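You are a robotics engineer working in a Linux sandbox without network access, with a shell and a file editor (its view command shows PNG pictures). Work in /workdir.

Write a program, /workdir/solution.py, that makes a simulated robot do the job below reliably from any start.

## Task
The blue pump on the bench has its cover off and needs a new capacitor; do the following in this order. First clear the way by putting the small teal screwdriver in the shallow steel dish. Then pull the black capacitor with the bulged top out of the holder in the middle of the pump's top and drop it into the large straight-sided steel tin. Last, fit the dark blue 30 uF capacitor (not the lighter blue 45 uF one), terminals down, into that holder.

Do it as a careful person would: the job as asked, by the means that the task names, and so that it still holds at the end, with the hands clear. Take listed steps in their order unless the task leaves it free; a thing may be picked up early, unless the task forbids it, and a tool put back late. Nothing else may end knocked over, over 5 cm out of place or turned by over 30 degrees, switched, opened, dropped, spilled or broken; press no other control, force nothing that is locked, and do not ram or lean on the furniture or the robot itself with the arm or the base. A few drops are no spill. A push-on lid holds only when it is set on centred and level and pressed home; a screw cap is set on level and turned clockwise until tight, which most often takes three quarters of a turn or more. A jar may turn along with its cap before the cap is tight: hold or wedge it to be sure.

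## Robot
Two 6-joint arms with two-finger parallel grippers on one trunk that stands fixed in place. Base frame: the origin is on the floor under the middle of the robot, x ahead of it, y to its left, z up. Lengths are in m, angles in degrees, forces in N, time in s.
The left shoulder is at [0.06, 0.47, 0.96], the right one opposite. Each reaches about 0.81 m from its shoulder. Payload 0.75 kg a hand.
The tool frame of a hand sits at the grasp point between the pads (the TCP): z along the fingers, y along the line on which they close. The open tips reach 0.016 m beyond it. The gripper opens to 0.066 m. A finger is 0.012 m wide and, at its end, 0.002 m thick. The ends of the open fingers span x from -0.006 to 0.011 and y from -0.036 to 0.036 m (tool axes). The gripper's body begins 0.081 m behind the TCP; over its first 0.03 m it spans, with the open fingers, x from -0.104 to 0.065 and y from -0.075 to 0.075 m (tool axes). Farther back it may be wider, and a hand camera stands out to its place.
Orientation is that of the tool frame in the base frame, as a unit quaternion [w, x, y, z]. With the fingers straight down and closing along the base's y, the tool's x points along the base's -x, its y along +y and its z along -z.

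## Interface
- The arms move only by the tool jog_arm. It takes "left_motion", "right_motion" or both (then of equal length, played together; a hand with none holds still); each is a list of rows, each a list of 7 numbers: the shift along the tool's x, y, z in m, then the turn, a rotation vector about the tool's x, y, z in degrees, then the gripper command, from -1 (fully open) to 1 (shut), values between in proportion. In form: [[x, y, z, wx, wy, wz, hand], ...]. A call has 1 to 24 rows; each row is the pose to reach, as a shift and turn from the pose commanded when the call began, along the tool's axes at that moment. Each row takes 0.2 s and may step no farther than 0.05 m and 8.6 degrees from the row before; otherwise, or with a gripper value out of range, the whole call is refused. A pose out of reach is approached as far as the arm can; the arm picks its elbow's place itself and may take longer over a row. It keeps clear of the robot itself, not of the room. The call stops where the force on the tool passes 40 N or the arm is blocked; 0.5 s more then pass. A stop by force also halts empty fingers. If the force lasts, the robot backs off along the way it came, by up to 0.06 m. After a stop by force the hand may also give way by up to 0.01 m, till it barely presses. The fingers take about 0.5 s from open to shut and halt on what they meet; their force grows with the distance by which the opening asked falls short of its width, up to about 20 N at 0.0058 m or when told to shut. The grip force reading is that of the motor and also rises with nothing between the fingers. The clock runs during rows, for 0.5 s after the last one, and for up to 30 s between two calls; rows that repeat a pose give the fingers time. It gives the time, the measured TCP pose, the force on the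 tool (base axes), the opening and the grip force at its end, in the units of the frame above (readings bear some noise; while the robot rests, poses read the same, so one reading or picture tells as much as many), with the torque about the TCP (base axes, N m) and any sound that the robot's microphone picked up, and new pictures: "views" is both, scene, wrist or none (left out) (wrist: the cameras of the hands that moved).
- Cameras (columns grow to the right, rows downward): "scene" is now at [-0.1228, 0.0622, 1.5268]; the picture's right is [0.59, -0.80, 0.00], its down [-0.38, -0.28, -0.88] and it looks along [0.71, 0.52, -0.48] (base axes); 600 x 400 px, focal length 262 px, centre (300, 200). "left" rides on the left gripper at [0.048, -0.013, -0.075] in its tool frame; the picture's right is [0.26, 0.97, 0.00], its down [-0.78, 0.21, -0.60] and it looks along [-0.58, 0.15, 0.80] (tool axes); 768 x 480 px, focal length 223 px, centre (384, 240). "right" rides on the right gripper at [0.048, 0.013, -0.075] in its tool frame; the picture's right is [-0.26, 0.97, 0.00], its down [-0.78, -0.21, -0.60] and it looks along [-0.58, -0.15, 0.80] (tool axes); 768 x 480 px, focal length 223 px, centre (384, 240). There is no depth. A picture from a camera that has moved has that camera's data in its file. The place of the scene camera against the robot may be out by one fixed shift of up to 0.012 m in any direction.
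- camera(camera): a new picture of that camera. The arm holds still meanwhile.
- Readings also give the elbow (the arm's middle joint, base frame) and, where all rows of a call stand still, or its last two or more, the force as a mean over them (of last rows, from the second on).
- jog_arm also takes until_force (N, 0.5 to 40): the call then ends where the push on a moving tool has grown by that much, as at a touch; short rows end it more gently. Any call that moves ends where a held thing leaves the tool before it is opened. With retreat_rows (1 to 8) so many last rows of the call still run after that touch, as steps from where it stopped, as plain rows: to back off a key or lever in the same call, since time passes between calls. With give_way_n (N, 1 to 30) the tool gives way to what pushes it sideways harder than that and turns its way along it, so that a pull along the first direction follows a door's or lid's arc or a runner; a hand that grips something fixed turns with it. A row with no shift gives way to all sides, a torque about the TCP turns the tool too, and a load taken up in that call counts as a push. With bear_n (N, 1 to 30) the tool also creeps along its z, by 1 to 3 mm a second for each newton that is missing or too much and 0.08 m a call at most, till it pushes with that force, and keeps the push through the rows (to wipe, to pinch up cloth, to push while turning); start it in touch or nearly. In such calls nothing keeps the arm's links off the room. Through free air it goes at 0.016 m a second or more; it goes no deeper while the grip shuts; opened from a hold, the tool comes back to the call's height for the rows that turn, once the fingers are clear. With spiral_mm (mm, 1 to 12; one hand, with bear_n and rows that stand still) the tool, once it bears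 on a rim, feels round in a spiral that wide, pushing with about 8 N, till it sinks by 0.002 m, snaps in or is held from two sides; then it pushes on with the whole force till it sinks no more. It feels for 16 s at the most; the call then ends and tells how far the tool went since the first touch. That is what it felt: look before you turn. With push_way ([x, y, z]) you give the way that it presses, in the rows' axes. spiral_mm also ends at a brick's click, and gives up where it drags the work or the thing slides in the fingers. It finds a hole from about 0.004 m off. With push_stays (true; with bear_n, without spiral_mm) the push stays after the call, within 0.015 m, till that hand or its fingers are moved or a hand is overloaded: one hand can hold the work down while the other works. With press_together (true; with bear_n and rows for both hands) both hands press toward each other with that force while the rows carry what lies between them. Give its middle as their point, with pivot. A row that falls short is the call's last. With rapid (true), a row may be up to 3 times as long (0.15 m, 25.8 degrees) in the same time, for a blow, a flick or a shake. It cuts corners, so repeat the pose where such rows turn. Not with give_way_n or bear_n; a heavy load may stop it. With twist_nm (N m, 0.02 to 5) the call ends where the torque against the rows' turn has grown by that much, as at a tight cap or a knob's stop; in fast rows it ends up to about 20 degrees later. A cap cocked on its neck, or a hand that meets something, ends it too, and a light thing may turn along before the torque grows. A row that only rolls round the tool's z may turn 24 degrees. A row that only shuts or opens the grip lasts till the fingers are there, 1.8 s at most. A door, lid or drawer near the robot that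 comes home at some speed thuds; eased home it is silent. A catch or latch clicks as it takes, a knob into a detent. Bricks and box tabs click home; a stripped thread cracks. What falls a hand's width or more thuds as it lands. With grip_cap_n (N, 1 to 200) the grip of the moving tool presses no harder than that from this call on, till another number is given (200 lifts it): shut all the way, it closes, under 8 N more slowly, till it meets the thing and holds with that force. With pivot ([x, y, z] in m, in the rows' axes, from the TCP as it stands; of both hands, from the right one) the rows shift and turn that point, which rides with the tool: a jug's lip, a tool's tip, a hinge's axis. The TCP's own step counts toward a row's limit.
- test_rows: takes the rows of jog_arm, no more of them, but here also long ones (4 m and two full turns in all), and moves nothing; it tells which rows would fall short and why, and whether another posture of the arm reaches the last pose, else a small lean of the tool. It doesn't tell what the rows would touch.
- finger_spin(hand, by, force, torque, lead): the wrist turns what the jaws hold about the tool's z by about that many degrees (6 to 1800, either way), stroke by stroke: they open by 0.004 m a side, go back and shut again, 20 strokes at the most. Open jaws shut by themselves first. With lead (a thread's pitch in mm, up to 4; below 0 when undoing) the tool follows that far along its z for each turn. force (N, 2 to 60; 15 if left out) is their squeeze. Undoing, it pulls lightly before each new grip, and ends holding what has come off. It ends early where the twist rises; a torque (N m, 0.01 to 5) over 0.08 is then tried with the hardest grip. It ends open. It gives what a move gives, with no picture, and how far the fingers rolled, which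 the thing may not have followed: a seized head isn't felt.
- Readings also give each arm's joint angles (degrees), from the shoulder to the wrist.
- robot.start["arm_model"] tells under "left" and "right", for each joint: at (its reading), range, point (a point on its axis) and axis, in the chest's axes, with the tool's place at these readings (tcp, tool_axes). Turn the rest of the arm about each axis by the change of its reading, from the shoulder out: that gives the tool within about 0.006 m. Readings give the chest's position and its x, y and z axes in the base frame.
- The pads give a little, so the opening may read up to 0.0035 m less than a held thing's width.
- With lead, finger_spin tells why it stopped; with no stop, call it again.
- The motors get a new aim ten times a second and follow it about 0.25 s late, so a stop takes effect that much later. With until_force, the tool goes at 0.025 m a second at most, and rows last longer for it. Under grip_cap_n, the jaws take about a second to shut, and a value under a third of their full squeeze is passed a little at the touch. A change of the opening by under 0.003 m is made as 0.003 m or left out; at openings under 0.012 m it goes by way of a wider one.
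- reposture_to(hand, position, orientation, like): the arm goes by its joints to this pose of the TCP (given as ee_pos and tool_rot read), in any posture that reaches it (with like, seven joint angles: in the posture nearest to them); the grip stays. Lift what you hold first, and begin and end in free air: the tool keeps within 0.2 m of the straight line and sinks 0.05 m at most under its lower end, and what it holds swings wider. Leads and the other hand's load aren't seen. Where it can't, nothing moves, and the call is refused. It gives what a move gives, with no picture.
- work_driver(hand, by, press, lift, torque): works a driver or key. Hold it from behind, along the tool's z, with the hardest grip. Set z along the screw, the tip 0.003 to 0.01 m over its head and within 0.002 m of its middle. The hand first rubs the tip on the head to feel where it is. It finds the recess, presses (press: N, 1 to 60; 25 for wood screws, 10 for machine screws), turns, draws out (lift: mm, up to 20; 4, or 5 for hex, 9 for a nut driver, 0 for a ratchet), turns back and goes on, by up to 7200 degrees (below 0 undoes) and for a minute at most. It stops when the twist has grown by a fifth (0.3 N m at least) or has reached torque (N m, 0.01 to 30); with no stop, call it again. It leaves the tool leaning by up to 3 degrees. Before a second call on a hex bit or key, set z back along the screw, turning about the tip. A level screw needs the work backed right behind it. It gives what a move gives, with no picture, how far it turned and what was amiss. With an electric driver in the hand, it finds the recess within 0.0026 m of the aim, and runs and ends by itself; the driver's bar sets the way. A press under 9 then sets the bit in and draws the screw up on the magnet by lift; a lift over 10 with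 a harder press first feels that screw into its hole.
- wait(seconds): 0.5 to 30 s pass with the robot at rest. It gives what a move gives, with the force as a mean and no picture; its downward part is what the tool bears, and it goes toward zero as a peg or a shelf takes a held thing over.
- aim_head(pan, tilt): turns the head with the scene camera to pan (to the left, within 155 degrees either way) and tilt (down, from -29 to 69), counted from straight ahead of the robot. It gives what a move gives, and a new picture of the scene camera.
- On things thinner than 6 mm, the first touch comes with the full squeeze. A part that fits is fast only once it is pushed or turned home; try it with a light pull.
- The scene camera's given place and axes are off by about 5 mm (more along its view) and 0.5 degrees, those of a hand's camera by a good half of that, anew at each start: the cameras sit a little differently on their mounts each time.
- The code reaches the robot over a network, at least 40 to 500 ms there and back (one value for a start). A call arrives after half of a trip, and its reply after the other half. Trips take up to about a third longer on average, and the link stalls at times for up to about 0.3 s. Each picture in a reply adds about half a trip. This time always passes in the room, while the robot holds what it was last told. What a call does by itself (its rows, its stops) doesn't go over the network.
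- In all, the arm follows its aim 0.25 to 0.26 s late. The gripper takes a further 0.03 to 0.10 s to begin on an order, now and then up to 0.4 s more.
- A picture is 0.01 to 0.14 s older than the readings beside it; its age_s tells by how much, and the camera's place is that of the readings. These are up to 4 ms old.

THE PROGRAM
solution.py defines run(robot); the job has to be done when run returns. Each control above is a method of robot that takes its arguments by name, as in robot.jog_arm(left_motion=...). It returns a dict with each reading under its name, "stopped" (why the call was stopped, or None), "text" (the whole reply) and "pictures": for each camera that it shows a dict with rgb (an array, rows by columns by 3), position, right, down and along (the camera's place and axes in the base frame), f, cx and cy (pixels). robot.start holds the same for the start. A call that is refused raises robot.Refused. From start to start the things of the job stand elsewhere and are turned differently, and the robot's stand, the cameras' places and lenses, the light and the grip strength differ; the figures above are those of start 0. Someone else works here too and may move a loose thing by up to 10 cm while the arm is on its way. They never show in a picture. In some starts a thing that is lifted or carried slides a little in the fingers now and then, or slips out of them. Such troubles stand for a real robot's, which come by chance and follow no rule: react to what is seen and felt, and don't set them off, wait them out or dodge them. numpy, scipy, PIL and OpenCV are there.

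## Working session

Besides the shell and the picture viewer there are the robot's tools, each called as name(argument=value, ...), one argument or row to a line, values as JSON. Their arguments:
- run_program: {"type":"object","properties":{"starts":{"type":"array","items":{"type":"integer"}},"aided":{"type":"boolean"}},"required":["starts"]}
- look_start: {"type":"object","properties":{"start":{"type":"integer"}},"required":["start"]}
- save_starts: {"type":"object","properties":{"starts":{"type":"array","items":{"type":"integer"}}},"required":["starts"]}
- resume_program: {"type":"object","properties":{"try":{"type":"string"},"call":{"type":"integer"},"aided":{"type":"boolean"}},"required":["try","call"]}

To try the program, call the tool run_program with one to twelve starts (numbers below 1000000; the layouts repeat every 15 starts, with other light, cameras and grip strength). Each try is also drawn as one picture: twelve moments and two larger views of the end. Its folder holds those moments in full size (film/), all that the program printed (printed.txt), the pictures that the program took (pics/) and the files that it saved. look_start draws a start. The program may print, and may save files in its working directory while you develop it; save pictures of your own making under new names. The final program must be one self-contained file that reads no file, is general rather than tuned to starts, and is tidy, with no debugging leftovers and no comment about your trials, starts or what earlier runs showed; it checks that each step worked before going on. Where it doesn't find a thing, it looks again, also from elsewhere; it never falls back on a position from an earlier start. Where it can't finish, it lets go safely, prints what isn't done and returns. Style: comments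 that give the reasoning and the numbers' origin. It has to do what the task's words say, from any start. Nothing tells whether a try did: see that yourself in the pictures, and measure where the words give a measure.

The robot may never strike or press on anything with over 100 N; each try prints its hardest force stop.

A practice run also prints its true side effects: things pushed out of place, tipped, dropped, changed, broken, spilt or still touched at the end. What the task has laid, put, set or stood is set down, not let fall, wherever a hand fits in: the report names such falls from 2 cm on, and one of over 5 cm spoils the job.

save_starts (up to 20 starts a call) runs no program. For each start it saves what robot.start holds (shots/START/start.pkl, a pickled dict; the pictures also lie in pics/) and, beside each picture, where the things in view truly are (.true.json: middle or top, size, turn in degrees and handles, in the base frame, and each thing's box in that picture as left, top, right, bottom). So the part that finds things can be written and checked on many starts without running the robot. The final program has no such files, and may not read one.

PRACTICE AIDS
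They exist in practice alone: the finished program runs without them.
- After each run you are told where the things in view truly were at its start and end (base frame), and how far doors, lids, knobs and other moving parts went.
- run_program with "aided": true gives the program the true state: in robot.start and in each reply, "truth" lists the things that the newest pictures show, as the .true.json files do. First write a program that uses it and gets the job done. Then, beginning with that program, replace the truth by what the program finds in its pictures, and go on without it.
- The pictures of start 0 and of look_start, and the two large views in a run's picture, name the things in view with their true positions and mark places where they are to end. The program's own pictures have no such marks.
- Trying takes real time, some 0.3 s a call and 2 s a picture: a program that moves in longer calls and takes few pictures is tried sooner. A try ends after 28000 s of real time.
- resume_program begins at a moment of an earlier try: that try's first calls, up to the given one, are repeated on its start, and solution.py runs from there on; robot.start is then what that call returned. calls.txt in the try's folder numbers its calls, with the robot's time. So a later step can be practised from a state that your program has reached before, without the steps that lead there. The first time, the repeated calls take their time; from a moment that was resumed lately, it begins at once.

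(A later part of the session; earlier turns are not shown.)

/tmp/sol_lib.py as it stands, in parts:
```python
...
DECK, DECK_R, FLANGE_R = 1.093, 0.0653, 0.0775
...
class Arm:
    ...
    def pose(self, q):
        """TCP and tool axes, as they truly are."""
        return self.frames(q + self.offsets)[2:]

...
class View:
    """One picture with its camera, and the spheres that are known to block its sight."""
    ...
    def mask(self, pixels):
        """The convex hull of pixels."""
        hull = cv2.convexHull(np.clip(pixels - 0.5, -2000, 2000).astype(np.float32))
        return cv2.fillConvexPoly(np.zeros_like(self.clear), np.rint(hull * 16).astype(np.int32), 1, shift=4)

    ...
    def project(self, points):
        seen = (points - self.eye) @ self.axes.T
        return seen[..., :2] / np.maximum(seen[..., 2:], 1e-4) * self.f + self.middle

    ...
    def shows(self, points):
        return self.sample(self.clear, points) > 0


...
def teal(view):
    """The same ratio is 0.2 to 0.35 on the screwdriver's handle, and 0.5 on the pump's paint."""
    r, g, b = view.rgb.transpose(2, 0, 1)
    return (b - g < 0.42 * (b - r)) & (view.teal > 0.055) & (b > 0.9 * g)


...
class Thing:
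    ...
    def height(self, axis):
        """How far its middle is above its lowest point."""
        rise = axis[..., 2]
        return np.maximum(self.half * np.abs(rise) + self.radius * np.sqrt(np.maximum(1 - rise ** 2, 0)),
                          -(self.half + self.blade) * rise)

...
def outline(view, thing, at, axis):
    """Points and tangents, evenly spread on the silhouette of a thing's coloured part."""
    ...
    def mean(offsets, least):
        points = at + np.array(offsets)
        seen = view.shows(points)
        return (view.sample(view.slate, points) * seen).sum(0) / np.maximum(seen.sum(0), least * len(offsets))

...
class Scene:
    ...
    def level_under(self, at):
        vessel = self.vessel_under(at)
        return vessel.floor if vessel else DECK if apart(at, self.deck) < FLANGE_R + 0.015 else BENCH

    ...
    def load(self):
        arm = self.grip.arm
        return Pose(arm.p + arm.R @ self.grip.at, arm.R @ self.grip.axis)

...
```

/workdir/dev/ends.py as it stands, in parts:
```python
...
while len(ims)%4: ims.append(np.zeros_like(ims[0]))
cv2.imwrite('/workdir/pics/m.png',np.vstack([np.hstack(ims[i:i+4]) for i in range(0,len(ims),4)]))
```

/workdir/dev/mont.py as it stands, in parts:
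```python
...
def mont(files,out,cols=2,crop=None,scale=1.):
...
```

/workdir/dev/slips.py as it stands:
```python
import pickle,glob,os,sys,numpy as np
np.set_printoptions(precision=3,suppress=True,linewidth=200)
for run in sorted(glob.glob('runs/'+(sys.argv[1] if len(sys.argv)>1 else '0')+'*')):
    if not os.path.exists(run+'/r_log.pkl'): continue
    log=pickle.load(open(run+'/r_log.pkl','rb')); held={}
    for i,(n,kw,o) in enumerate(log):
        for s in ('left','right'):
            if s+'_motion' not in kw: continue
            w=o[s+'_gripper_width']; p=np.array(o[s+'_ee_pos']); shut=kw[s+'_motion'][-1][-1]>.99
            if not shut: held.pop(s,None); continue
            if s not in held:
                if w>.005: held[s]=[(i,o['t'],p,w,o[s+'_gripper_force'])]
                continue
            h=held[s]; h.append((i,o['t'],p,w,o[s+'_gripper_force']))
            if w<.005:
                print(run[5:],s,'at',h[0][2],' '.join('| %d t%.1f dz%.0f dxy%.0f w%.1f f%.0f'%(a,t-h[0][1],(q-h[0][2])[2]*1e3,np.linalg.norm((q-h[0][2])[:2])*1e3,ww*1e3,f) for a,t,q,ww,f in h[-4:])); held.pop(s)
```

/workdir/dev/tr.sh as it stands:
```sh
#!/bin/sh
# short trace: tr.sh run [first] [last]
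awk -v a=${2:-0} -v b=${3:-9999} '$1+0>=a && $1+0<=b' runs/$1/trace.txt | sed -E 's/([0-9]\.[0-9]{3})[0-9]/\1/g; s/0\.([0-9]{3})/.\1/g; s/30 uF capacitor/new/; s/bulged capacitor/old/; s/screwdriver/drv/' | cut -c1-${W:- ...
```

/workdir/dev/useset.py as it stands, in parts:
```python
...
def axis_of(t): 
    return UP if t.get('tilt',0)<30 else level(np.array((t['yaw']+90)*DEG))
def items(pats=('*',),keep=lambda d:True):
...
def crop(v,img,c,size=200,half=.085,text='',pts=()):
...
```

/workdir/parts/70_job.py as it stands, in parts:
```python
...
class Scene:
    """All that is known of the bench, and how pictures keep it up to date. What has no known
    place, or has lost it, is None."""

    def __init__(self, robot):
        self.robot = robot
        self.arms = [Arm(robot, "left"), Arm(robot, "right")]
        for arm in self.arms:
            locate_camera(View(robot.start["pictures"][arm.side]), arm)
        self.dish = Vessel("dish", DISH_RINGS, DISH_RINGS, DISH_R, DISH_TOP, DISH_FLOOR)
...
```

```bash
cd /workdir && W=200 dev/tr.sh 036_start231 36 400 | grep -E "trouble|plan|slid|old [0-9]+ \(0\.[5-9]" ; python3 - <<'E'
import pickle,numpy as np
for run in ('036_start231',):
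    log=pickle.load(open('/workdir/runs/%s/r_log.pkl'%run,'rb'))
    last=None
    for i,(n,kw,o) in enumerate(log):
        for t in o.get('truth') or []:
            if t['name']=='bulged capacitor':
                c=np.round(t['centre'],3)
                if last is None or np.abs(c-last).max()>.005: print(i,c,t.get('yaw'),t.get('tilt'),end=' | '); last=c
E
```

```text
38 plan 2.19 0.66 1.53 left 32.00 0.00  True [.423 -.156 .785] 0.05 -72.00
50 slid 0.71
51 plan 1.65 None 1.65 left 29.92 0.00  True [.423 -.156 .785] 0.05 -77.35
52 trouble the left arm was stopped in row 3 (left hand): the held thing left the tool; the commanded pose is now the measured one
67 old 3 (0.55 [.610 .304 1.159] [-.006 -.007 1.000])
67 plan 2.33 0.80 1.53 left 28.00 0.00  True [.423 -.156 .785] 0.05 -42.00
69 old 2 (0.53 [.541 .339 .821] [-.002 -.009 .999])
69 trouble the old is not where it was
74 old 6 (0.53 [.627 .121 .814] [.011 .016 .999])
83 old 3 (0.56 [.608 .304 1.155] [-.001 -.007 1.000])
83 plan 2.35 0.67 1.68 left 32.00 0.00  True [.423 -.156 .785] 0.05 -72.00
85 old 2 (0.64 [.534 .340 .823] [.024 -.015 .999])
85 trouble no way is found to move the old
90 old 6 (0.52 [.632 .120 .817] [.014 .032 .999])
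99 old 4 (0.56 [.608 .304 1.154] [-.005 -.008 1.000])
99 plan 2.37 0.78 1.60 left 28.00 0.00  True [.423 -.156 .785] 0.05 -42.00
101 old 2 (0.68 [.536 .333 .821] [.019 -.006 .999])
101 trouble no way is found to move the old
106 old 6 (0.53 [.630 .121 .815] [.011 .023 .999])
115 old 1 (0.53 [.608 .304 1.158] [-.004 -.010 .999])
125 old 6 (0.72 [.511 -.146 .789] [-.049 .998 -.014])
125 plan 13.03 9.92 3.11 right 148.00 1.20 tight True [.424 -.138 .785] 0.03 84.00
131 trouble the old is not where it was
156 old 6 (0.74 [.512 -.147 .789] [-.059 .998 -.022])
156 plan 12.94 9.74 3.19 right 148.00 1.20 tight True [.425 -.139 .785] 0.01 108.00
161 trouble the old is not where it was
208 plan 7.35 5.13 2.22 left 172.00 0.00  True [.415 -.133 .785] 0.05 -42.00
214 trouble the old is not where it was
219 old 6 (0.53 [.631 .119 .814] [.010 .023 .999])
246 old 5 (0.53 [.315 -.147 .848] [.012 -.001 .999])
259 plan 6.76 4.77 1.99 left 28.00 1.20 tight True [.413 -.133 .785] 0.05 -90.00
263 trouble the old is not where it was
268 old 5 (0.51 [.631 .121 .816] [.011 .024 .999])
277 old 3 (0.57 [.607 .305 1.157] [-.005 -.008 .999])
277 plan 2.03 0.74 1.29 left 36.00 0.00  True [.413 -.133 .785] 0.03 -42.00
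279 trouble the old is not where it was
326 trouble the search did not find the old
330 old 5 (0.51 [.626 .125 .817] [.016 .030 .999])
339 old 5 (0.56 [.610 .303 1.154] [-.003 .001 1.000])
339 plan 2.03 0.66 1.38 left 32.00 0.00  True [.412 -.133 .785] 0.05 -30.00
341 old 2 (0.53 [.536 .342 .822] [.011 -.011 .999])
341 trouble the old is not where it was
346 old 5 (0.52 [.629 .122 .814] [.007 .013 .999])
355 old 4 (0.53 [.609 .304 1.157] [-.005 -.004 1.000])
365 old 6 (0.73 [.517 -.147 .791] [-.120 .992 .020])
365 plan 10.42 7.23 3.19 right -32.00 1.20 tight True [.430 -.141 .785] 0.01 -30.00
372 old 6 (0.86 [.488 -.120 .791] [.027 -.999 -.001])
372 plan 6.08 4.08 2.00 right -176.00 0.00  True [.410 -.133 .785] 0.05 6.00
376 trouble the right arm was stopped in row 3 (right hand): the force on the tool passed its limit at 40 N (the readings are from after the stop); the commanded pose is now the measured one
377 plan 5.81 3.79 2.02 right -176.00 0.00  True [.410 -.133 .785] 0.05 120.00
379 old 5 (0.75 [.486 -.117 .782] [-.053 .998 .000])
379 plan 8.17 4.86 3.31 right -36.00 1.20 tight True [.403 -.131 .785] 0.01 66.00
382 old 8 (0.85 [.491 -.129 .804] [-.086 .995 .027])
384 old 9 (0.82 [.491 -.125 .804] [.085 -.996 .006])
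392 slid 0.00
392 plan 2.69 None 2.69 right -36.00 0.00  True [.403 -.131 .785] 0.01 -12.00
395 plan 2.66 None 2.66 right -37.82 0.00  True [.404 -.131 .785] 0.01 9.42
0 [0.57  0.22  1.094] 130.0 0 | 49 [0.57  0.221 1.119] 130.0 1 | 51 [0.571 0.221 1.152] 131.0 0 | 52 [ 0.495 -0.14   0.8  ] 2.0 90 | 390 [ 0.495 -0.14   0.819] 4.0 90 | 391 [ 0.498 -0.139  0.831] 4.0 90 | 393 [ 0.5   -0.138  0.946] 8.0 93 | 394 [ 0.409 -0.14   0.963] 129.0 138 | 396 [ 0.407 -0.136  0.948] 154.0 136 | 399 [ 0.408 -0.136  0.851] 154.0 136 | 400 [ 0.403 -0.139  0.844] 153.0 135 | 402 [ 0.419 -0.142  0.804] 90.0 89 | 
```

```bash
cd /workdir && python3 - <<'E'
from dev.replay import *
import cv2
a=pickle.load(open('runs/036_start243/r_log.pkl','rb')); b=pickle.load(open('runs/036_start231/r_log.pkl','rb'))
ims=[]
for log,c in ((a,13),(a,18),(a,30),(b,83),(b,85),(b,125),(b,131),(b,208)):
    im=np.array(list(log[c][2]['pictures'].values())[0]['rgb']).copy(); cv2.putText(im,str(c),(4,18),0,.6,(0,255,0),2); ims.append(im)
mont(ims,'pics/m.png',cols=2)
E
```

```text
(no output)
```

View /workdir/pics/m.png

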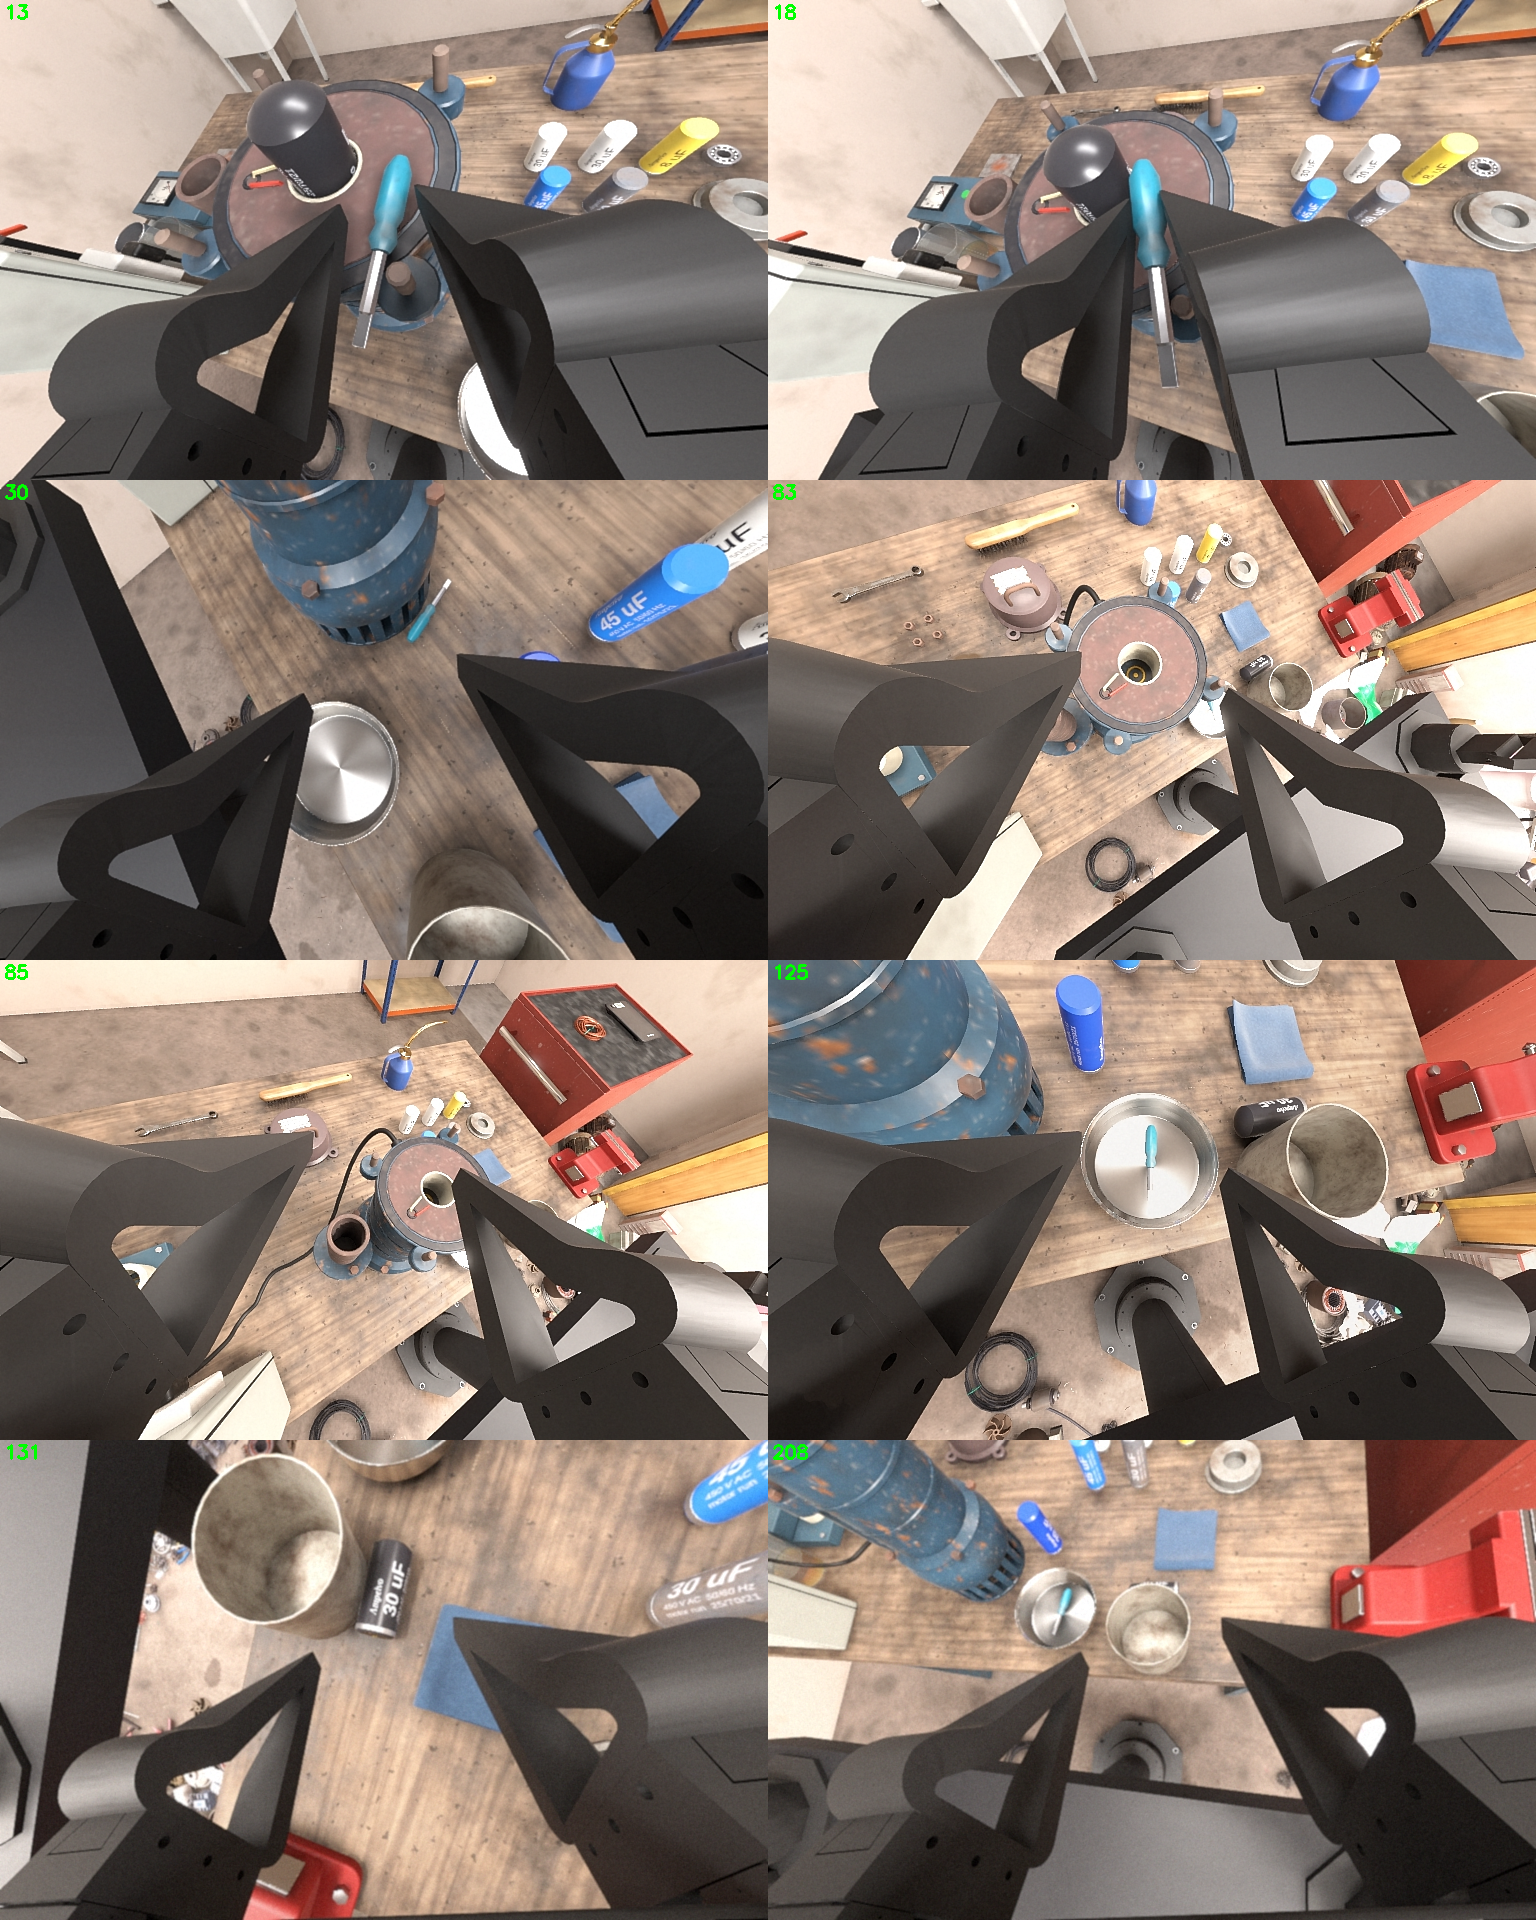

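```bash
cd /workdir && diff -rq parts parts_v10; ls -la pics/m.png
```

```text
-rw-r--r-- 1 agent agent 4585429 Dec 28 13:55 pics/m.png
```

```bash
cd /workdir && W=260 dev/tr.sh 036_start231 125 132; W=260 dev/tr.sh 036_start231 156 162;  W=260 dev/tr.sh 036_start231 208 214 | grep -v deck; W=260 dev/tr.sh 036_start231 259 263; python3 -m dev.mkset $(ls runs | grep -E '^03[56]') 2>&1 | tr '\n' ' '; ls dev/t6*.py dev/t7*.py | xargs -n1 head -1
```

```text
125 tin 0.70 0.98 [.424 -.136 .872]
125 in vessel old 0.00
125 old ((0.68 [.507 -.138 .800] [.000 1.000 .000]) (0.51 [.487 .069 .832] [.000 .000 1.000]) (0.44 [.499 .061 .812] [-.866 .500 .000]) (0.50 [.499 -.102 .820] [.000 .000 1.000]))
125 old 6 (0.72 [.511 -.146 .789] [-.049 .998 -.014])
125 plan 13.03 9.92 3.11 right 148.00 1.20 tight True [.424 -.138 .785] 0.03 84.00
131 tin 0.43 1.00 [.415 -.143 .857]
131 in vessel old 0.00
131 old ()
131 old 2 (0.21 [.499 -.140 .813] [-.062 .998 .002])
131 trouble the old is not where it was
156 tin 0.68 0.98 [.425 -.136 .872]
156 in vessel old 0.00
156 old ((0.67 [.507 -.138 .800] [.000 1.000 .000]) (0.48 [.487 .069 .832] [.000 .000 1.000]) (0.42 [.499 .061 .812] [-.984 .173 .000]) (0.49 [.507 -.118 .820] [.000 .000 1.000]))
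156 old 6 (0.74 [.512 -.147 .789] [-.059 .998 -.022])
156 plan 12.94 9.74 3.19 right 148.00 1.20 tight True [.425 -.139 .785] 0.01 108.00
161 tin 0.64 1.00 [.414 -.134 .870]
161 in vessel old 0.00
161 old ()
161 old 2 (0.17 [.498 -.142 .813] [-.060 .998 -.002])
161 trouble the old is not where it was
208 old ((0.48 [.411 .037 .812] [-.342 .939 .000]) (0.32 [.487 .073 .812] [-.984 .173 .000]) (0.33 [.467 .001 .812] [1.000 .000 .000]) (0.30 [.403 .061 .832] [.000 .000 1.000]))
208 old 7 (0.45 [.408 .030 .818] [-.334 .942 .003])
208 plan 7.35 5.13 2.22 left 172.00 0.00  True [.415 -.133 .785] 0.05 -42.00
214 dish 0.55 0.80 [.458 .038 .829]
214 old ((0.41 [.502 .074 .812] [-.500 .866 .000]) (0.40 [.342 .042 .820] [.000 .000 1.000]) (0.40 [.486 .002 .832] [.000 .000 1.000]) (0.38 [.426 .010 .812] [.173 .984 .000]))
214 old 7 (0.34 [.501 .069 .823] [-.499 .866 -.000])
214 trouble the old is not where it was
259 deck 0.00 [.566 .232 1.093] [.000 .000 1.000] [0.0 -0.1 0.0 2.7 0.5 0.2]
259 deck 0.50 [.476 .122 1.064] [.001 -.003 1.000] [0.0 -0.1 0.0 2.7 0.5 0.2]
259 old ((0.46 [.407 .037 .812] [-.342 .939 .000]) (0.34 [.487 .069 .812] [-.984 .173 .000]) (0.33 [.399 .049 .832] [.000 .000 1.000]) (0.32 [.407 .081 .800] [.000 1.000 .000]))
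259 old 7 (0.49 [.414 .041 .801] [-.334 .942 .001])
259 plan 6.76 4.77 1.99 left 28.00 1.20 tight True [.413 -.133 .785] 0.05 -90.00
263 dish 0.50 0.61 [.455 .039 .827]
263 old ((0.49 [.326 -.077 .800] [-.939 .342 .000]) (0.39 [.414 .058 .832] [.000 .000 1.000]) (0.39 [.442 -.029 .800] [-.866 .500 .000]) (0.38 [.438 -.013 .812] [-.866 .500 .000]))
263 old 8 (0.34 [.329 -.061 .809] [.936 -.350 .007])
263 trouble the old is not where it was
035_start225 26 035_start226 37 035_start227 33 035_start228 32 035_start229 25 035_start230 24 035_start231 13 035_start232 23 035_start233 24 035_start234 23 035_start235 24 035_start236 24 036_start231 49 036_start237 31 036_start239 32 036_start241 38 036_start242 31 036_start243 19 036_start244 24 036_start254 40 from t5 import *
"""tones of the old cap's side vs the deck"""
"""old cap on the deck: true and false scores"""
"""face test of the new cap"""
from dev.replay import *
"""load fits of the new cap against the truth's tilt"""
from dev.replay import *
from dev.replay import *
from dev.replay import *
"""brass share at the near end of the new cap, in any pose"""
"""top_way on all views"""
from lib import *
"""Collect hand pictures with an empty hand, in tool axes."""
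"""Bundle fit of the fingers' outline and each start's camera place."""
exec(open('/workdir/dev/t71.py').read().split("for reach in (20")[0])
"""find_fingers from the given mount, on all empty-hand pictures."""
import pickle,glob,time
"""Driver sightings against the truth."""
from dev.sim import *
```

```bash
cd /workdir && cat > dev/t84.py <<'E'
from dev.useset import *
ims=[]
for job,v,d in items(('036_start231',),lambda d:d['side']=='right' or d['i'] in (125,83)):
    t=d['T'][OLD]; c=np.array(t['centre'])
    if c[2]>.85 or not v.shows(c[None])[0] or d['i']>385: continue
    ax=axis_of(t); r,g,b=v.rgb.transpose(2,0,1); tot=r+g+b+30
    m=v.mask(v.project(outline(v,job.old,c,ax)[0]))&v.clear>0
    m=cv2.erode(m.astype(np.uint8),np.ones((7,7)))>0
    if m.sum()<20: continue
    raw=np.array(d['o']['pictures'][d['side']]['rgb'],float)
    print(d['i'],d['side'],len(v.arm.casts),np.round(np.median(v.arm.casts,0),3).tolist(),np.round(v.arm.casts[-1],3).tolist(),'tone',np.round(np.percentile(((b-g)/tot)[m],(25,50,75)),3).tolist(),'green',np.round(np.percentile(v.teal[m],(25,50,75)),3).tolist(),'slate %.2f'%v.slate[m].mean(),np.median(raw[m],0))
    ims+=[crop(v,v.rgb,c,200,text=str(d['i'])),crop(v,v.slate*255,c,200)]
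ims+=[ims[0]*0]*(-len(ims)%8)
cv2.imwrite('pics/m.png',np.vstack([np.hstack(ims[k:k+8]) for k in range(0,len(ims),8)])[...,::-1])
E
python3 -m dev.t84
```

```text
125 left 30 [1.0980000495910645, 0.9879999756813049, 0.9139999747276306] [1.11899995803833, 0.9810000061988831, 0.8999999761581421] tone [-0.012, 0.004, 0.015] green [-0.007, 0.001, 0.006] slate 0.49 [92. 84. 79.]
131 right 1 [1.246000051498413, 0.9179999828338623, 0.8360000252723694] [1.246000051498413, 0.9179999828338623, 0.8360000252723694] tone [0.019, 0.032, 0.034] green [0.056, 0.067, 0.078] slate 0.01 [111. 102. 101.]
161 right 2 [1.253999948501587, 0.9160000085830688, 0.8299999833106995] [1.2630000114440918, 0.9139999747276306, 0.8240000009536743] tone [0.022, 0.034, 0.037] green [0.056, 0.068, 0.079] slate 0.01 [109. 101. 102.]
195 right 3 [1.246000051498413, 0.9179999828338623, 0.8360000252723694] [1.121000051498413, 0.9760000109672546, 0.9039999842643738] tone [-0.01, -0.005, 0.029] green [0.064, 0.068, 0.081] slate 0.00 [199. 182. 164.]
197 right 4 [1.184000015258789, 0.9470000267028809, 0.8690000176429749] [1.121999979019165, 0.9760000109672546, 0.9020000100135803] tone [0.002, 0.024, 0.03] green [0.029, 0.039, 0.049] slate 0.31 [103.  95.  91.]
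208 right 5 [1.121999979019165, 0.9760000109672546, 0.9020000100135803] [1.0829999446868896, 0.9879999756813049, 0.9290000200271606] tone [-0.019, -0.015, -0.013] green [0.012, 0.014, 0.017] slate 0.01 [190. 174. 153.]
248 right 7 [1.121999979019165, 0.9760000109672546, 0.9020000100135803] [1.1130000352859497, 0.9789999723434448, 0.9079999923706055] tone [0.007, 0.02, 0.026] green [0.01, 0.017, 0.025] slate 0.76 [94. 87. 86.]
313 right 10 [1.1200000047683716, 0.9760000109672546, 0.9039999842643738] [1.1089999675750732, 0.9819999933242798, 0.9100000262260437] tone [-0.0, 0.015, 0.025] green [0.009, 0.016, 0.022] slate 0.68 [82. 75. 74.]
326 right 12 [1.1160000562667847, 0.9779999852180481, 0.906000018119812] [1.0959999561309814, 0.984000027179718, 0.9200000166893005] tone [-0.017, -0.015, -0.012] green [0.011, 0.014, 0.017] slate 0.07 [202. 185. 164.]
379 right 14 [1.1160000562667847, 0.9779999852180481, 0.906000018119812] [1.059000015258789, 0.9869999885559082, 0.9549999833106995] tone [0.015, 0.022, 0.026] green [0.009, 0.019, 0.027] slate 0.82 [91. 84. 83.]
382 right 15 [1.11899995803833, 0.9789999723434448, 0.9049999713897705] [1.121999979019165, 0.984000027179718, 0.8939999938011169] tone [0.019, 0.025, 0.028] green [0.011, 0.019, 0.027] slate 0.79 [112. 104. 104.]
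```

```bash
cd /workdir && cat > dev/t85.py <<'E'
import pickle,glob,numpy as np,cv2,collections
np.set_printoptions(precision=3,suppress=True,linewidth=200)
def cur(rgb):
    low=rgb[-70:].reshape(-1,3); g=low[low.sum(1)<=np.percentile(low.sum(1),70)].mean(0)+1; return g/g.mean()
def med(rgb,p=70,rows=70):
    low=rgb[-rows:].reshape(-1,3)+1; low=low[low.sum(1)<=np.percentile(low.sum(1),p)]; return np.median(low/low.mean(1,keepdims=True),0)
def tiles(rgb,p=70,rows=70):
    low=cv2.resize(rgb[-rows:],(48,5),interpolation=cv2.INTER_AREA).reshape(-1,3)+1; low=low[low.sum(1)<=np.percentile(low.sum(1),p)]; return np.median(low/low.mean(1,keepdims=True),0)
est=dict(cur=cur,med=med,tiles=tiles,tiles50=lambda r:tiles(r,50),tiles120=lambda r:tiles(r,60,120))
dev=collections.defaultdict(list); bias=collections.defaultdict(list); first=collections.defaultdict(list)
for f in sorted(glob.glob('sets/*.pkl'))[::2]:
    start,out=pickle.load(open(f,'rb'))
    for side in ('left','right'):
        ims=[cv2.GaussianBlur(np.asarray(d['o']['pictures'][side]['rgb'],np.float32),(0,0),.7) for d in out if d['side']==side]
        if len(ims)<6: continue
        ref=np.median([cur(i) for i in ims],0)
        for k,fn in est.items():
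            e=np.array([fn(i) for i in ims]); m=np.median(e,0); dev[k]+=list(np.abs(e-m).max(1)); bias[k].append(m-ref)
for k in est: print(k,np.percentile(dev[k],(50,90,99,100)),'bias',np.mean(bias[k],0),np.std(bias[k],0))
E
python3 -m dev.t85
```

```text
cur [0.011 0.035 0.099 0.206] bias [0. 0. 0.] [0. 0. 0.]
med [0.012 0.03  0.052 0.078] bias [ 0.003  0.001 -0.003] [0.006 0.001 0.006]
tiles [0.013 0.03  0.053 0.08 ] bias [ 0.002  0.001 -0.002] [0.007 0.001 0.006]
tiles50 [0.014 0.032 0.055 0.083] bias [ 0.01  -0.001 -0.009] [0.008 0.002 0.007]
tiles120 [0.013 0.031 0.052 0.076] bias [ 0.001  0.001 -0.001] [0.007 0.001 0.006]
```

```bash
cd /workdir && python3 - <<'E'
from dev.ed import sub
sub('40','''            # away. They also mirror what is near, hence the median over its pictures.
            low = self.rgb[-70:].reshape(-1, 3)
            grey = low[low.sum(1) <= np.percentile(low.sum(1), 70)].mean(0) + 1
            arm.casts.append(grey / grey.mean())
''','''            # away. Other things show between them and are mirrored in them, hence the medians.
            low = self.rgb[-70:].reshape(-1, 3) + 1
            grey = low[low.sum(1) <= np.percentile(low.sum(1), 70)]
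            arm.casts.append(np.median(grey / grey.mean(1, keepdims=True), 0))
''')
sub('70','View(robot.start["pictures"][arm.side]), arm)','View(robot.start["pictures"][arm.side], arm=arm), arm)')
E
for r in runs/0*; do W=200 dev/tr.sh $(basename $r) 2>/dev/null | grep -E "^[0-9]+ (old|new) [0-9]+ \(0\.(5[5-9]|[6-9])[0-9]* \[[-.0-9]+ [-.0-9]+ 1\.[01]" | sed "s/^/$(basename $r) /"; done | cut -c1-100 | head -50
```

```text
024_start9 46 old 6 (0.69 [.469 .292 1.120] [.695 .718 -.012])
024_start9 52 old 11 (0.64 [.475 .289 1.111] [.654 .755 -.005])
024_start9 54 old 2 (0.69 [.474 .287 1.110] [.645 .763 .007])
024_start9 56 old 1 (0.66 [.474 .288 1.111] [.641 .766 .001])
028_start9 44 old 7 (0.67 [.487 .238 1.143] [.054 -.019 .998])
028_start9 46 old 7 (0.75 [.489 .238 1.132] [.004 -.005 1.000])
028_start9 48 old 6 (0.69 [.489 .239 1.133] [-.005 -.000 1.000])
028_start9 50 old 8 (0.66 [.488 .239 1.133] [-.005 .007 1.000])
028_start9 59 old 5 (0.66 [.556 .257 1.087] [.934 .356 -.004])
028_start9 63 old 5 (0.66 [.556 .256 1.088] [.934 .356 -.004])
028_start9 65 old 7 (0.56 [.538 .258 1.110] [-.935 -.352 -.002])
028_start9 226 old 3 (0.61 [.560 .261 1.084] [.902 .429 .020])
028_start9 230 old 5 (0.62 [.557 .261 1.086] [.899 .436 .023])
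028_start9 379 old 5 (0.67 [.546 .257 1.090] [.898 .437 .025])
028_start9 382 old 8 (0.60 [.543 .266 1.092] [-.930 -.366 .011])
028_start9 385 old 5 (0.73 [.550 .255 1.085] [-.929 -.368 .011])
028_start9 387 old 7 (0.56 [.526 .255 1.097] [.935 .352 .015])
029_start11 185 new 18 (0.72 [.402 .785 1.092] [.526 .850 -.001])
029_start11 188 new 25 (0.72 [.402 .794 1.094] [-.495 -.868 -.011])
029_start11 190 new 5 (0.68 [.396 .774 1.109] [.164 -.070 .984])
029_start11 194 new 33 (0.70 [.401 .783 1.094] [.467 .883 .003])
029_start11 197 new 3 (0.67 [.396 .773 1.107] [.186 -.059 .980])
029_start11 201 new 22 (0.69 [.401 .785 1.089] [.519 .854 .004])
029_start11 204 new 4 (0.68 [.395 .773 1.108] [.159 -.066 .984])
034_start217 45 old 7 (0.69 [.380 .819 1.116] [.357 -.934 .010])
034_start217 48 old 9 (0.70 [.378 .819 1.114] [.360 -.932 -.004])
034_start217 50 old 9 (0.73 [.378 .819 1.111] [-.347 .937 .004])
034_start218 58 old 7 (0.73 [.318 .827 1.136] [-.014 .027 .999])
034_start218 60 old 7 (0.81 [.319 .826 1.136] [.018 .032 .999])
034_start218 62 old 8 (0.71 [.321 .830 1.133] [-.019 .020 .999])
034_start219 47 old 5 (0.86 [.483 .241 1.133] [.030 .002 .999])
034_start219 49 old 6 (0.84 [.483 .240 1.132] [.034 .005 .999])
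034_start219 52 old 7 (0.85 [.482 .239 1.134] [.022 .003 .999])
034_start219 54 old 7 (0.87 [.481 .239 1.134] [.022 .009 .999])
034_start219 66 old 6 (0.72 [.532 .271 1.114] [.844 .535 .005])
034_start219 69 old 9 (0.72 [.529 .269 1.124] [-.824 -.566 .000])
034_start219 71 old 7 (0.69 [.533 .271 1.118] [-.832 -.553 .000])
034_start219 73 old 9 (0.73 [.537 .274 1.114] [-.838 -.544 -.035])
034_start219 86 old 7 (0.72 [.530 .276 1.114] [.762 .646 .015])
034_start219 89 old 7 (0.66 [.526 .272 1.127] [-.744 -.667 -.010])
034_start219 91 old 9 (0.69 [.537 .279 1.108] [.774 .633 .000])
034_start219 93 old 9 (0.74 [.535 .280 1.114] [-.773 -.633 -.026])
034_start224 56 old 7 (0.83 [.581 .083 1.114] [.163 -.986 -.024])
034_start224 65 old 5 (0.75 [.580 .083 1.114] [.165 -.985 -.030])
034_start224 71 old 5 (0.76 [.581 .083 1.112] [.167 -.985 -.036])
034_start224 79 old 5 (0.73 [.584 .092 1.109] [-.033 .998 -.048])
034_start224 85 old 5 (0.79 [.582 .083 1.112] [.167 -.985 -.035])
034_start224 90 old 5 (0.75 [.594 .091 1.109] [.165 -.986 -.001])
034_start224 94 old 9 (0.77 [.610 .042 1.106] [-.125 .992 -.006])
034_start224 96 old 9 (0.72 [.609 .045 1.105] [-.126 .991 -.003])
```

```bash
cd /workdir && python3 - <<'E'
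from dev.ed import sub
sub('70','''            resting = abs(pose.at[2] - thing.height(pose.axis) - self.level_under(pose.at)) < 0.03
''','''            # Heights are surer on the deck, as it has been measured in the same picture.
            floor = self.level_under(pose.at)
            resting = -0.03 < pose.at[2] - thing.height(pose.axis) - floor < (0.018 if floor == DECK else 0.03)
''')
E
for r in runs/0*; do if ! grep -q FAULTS $r/printed.txt; then echo "$(basename $r) $(grep -c 'left the tool\|slipped out' $r/printed.txt) $(grep -c 'has slid' $r/printed.txt) $(tail -1 $r/printed.txt | cut -c1-12)"; fi; done | awk '{n++; if($2>0||$3>0) print} END {print n}' | tr '\n' ';'; echo; python3 dev/slips.py 03 | grep -E "^03[1356]" | cut -c1-230
```

```text
020_start0 1 0 Not done: pu;020_start14 2 0 All three st;021_start10 1 0 Not done: pu;021_start11 1 0 All three st;021_start12 1 0 All three st;021_start13 1 0 Not done: fi;021_start4 2 0 Not done: fi;021_start9 1 0 Not done: dr;022_start13 1 0 All three st;022_start14 2 0 Not done: pu;022_start9 1 0 All three st;023_start4 2 0 Not done: dr;031_start13 1 0 All three st;031_start14 4 0 All three st;033_start213 1 0 All three st;033_start216 1 0 All three st;033_start3 1 0 All three st;035_start226 1 0 All three st;035_start227 1 0 All three st;035_start231 1 0 Not done: dr;036_start231 1 0 All three st;036_start243 1 0 Not done: pu;55;
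031_start13 left at [0.645 0.701 0.859] | 62 t0.0 dz0 dxy0 w38.6 f33 | 63 t1.2 dz17 dxy2 w38.6 f33 | 64 t2.9 dz33 dxy1 w0.0 f24
031_start14 right at [ 0.591 -0.25   0.869] | 75 t0.0 dz0 dxy0 w38.6 f33 | 76 t1.4 dz23 dxy3 w38.6 f33 | 77 t2.5 dz30 dxy1 w38.6 f33 | 79 t8.4 dz188 dxy67 w0.0 f26
031_start14 left at [ 0.399 -0.     0.806] | 149 t0.0 dz0 dxy0 w39.4 f32 | 150 t1.4 dz20 dxy3 w39.4 f32 | 151 t2.4 dz31 dxy1 w40.8 f0 | 153 t5.4 dz39 dxy5 w0.0 f26
031_start14 left at [0.429 0.117 0.854] | 218 t0.0 dz0 dxy0 w38.6 f33 | 219 t1.5 dz25 dxy1 w28.9 f0 | 221 t4.6 dz30 dxy4 w0.0 f26
031_start14 left at [0.43  0.117 0.854] | 265 t0.0 dz0 dxy0 w38.6 f33 | 266 t1.4 dz22 dxy3 w38.6 f33 | 267 t2.5 dz29 dxy1 w38.6 f33 | 269 t6.4 dz157 dxy13 w0.0 f26
033_start213 left at [0.383 0.15  0.861] | 101 t0.0 dz0 dxy0 w38.5 f33 | 102 t1.3 dz25 dxy1 w39.8 f0 | 103 t2.3 dz29 dxy0 w0.0 f25
033_start216 left at [0.568 0.228 1.129] | 41 t0.0 dz0 dxy0 w39.1 f33 | 42 t1.2 dz28 dxy2 w39.1 f33 | 44 t3.5 dz58 dxy3 w0.0 f24
033_start3 right at [ 0.568 -0.156  0.851] | 74 t0.0 dz0 dxy0 w38.6 f33 | 75 t2.1 dz29 dxy1 w0.0 f26
035_start226 right at [ 0.549 -0.17   0.845] | 98 t0.0 dz0 dxy0 w38.5 f34 | 99 t1.2 dz20 dxy3 w38.5 f33 | 100 t2.6 dz35 dxy2 w0.0 f26
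035_start227 right at [ 0.567 -0.117  0.853] | 86 t0.0 dz0 dxy0 w38.6 f33 | 87 t1.3 dz19 dxy3 w38.6 f33 | 88 t2.2 dz29 dxy1 w38.6 f33 | 90 t5.0 dz60 dxy54 w0.0 f26
035_start231 left at [0.568 0.23  1.129] | 44 t0.0 dz0 dxy0 w39.3 f32 | 45 t1.3 dz26 dxy3 w39.9 f1 | 47 t2.8 dz29 dxy2 w0.0 f23
036_start231 left at [0.568 0.232 1.126] | 48 t0.0 dz0 dxy0 w39.6 f32 | 49 t1.4 dz26 dxy1 w39.6 f32 | 51 t3.3 dz59 dxy2 w39.6 f32 | 52 t5.7 dz122 dxy64 w0.0 f22
036_start243 right at [0.479 0.024 1.106] | 16 t0.0 dz0 dxy0 w12.9 f32 | 17 t1.2 dz28 dxy1 w12.5 f33 | 19 t2.9 dz45 dxy56 w0.0 f0
```

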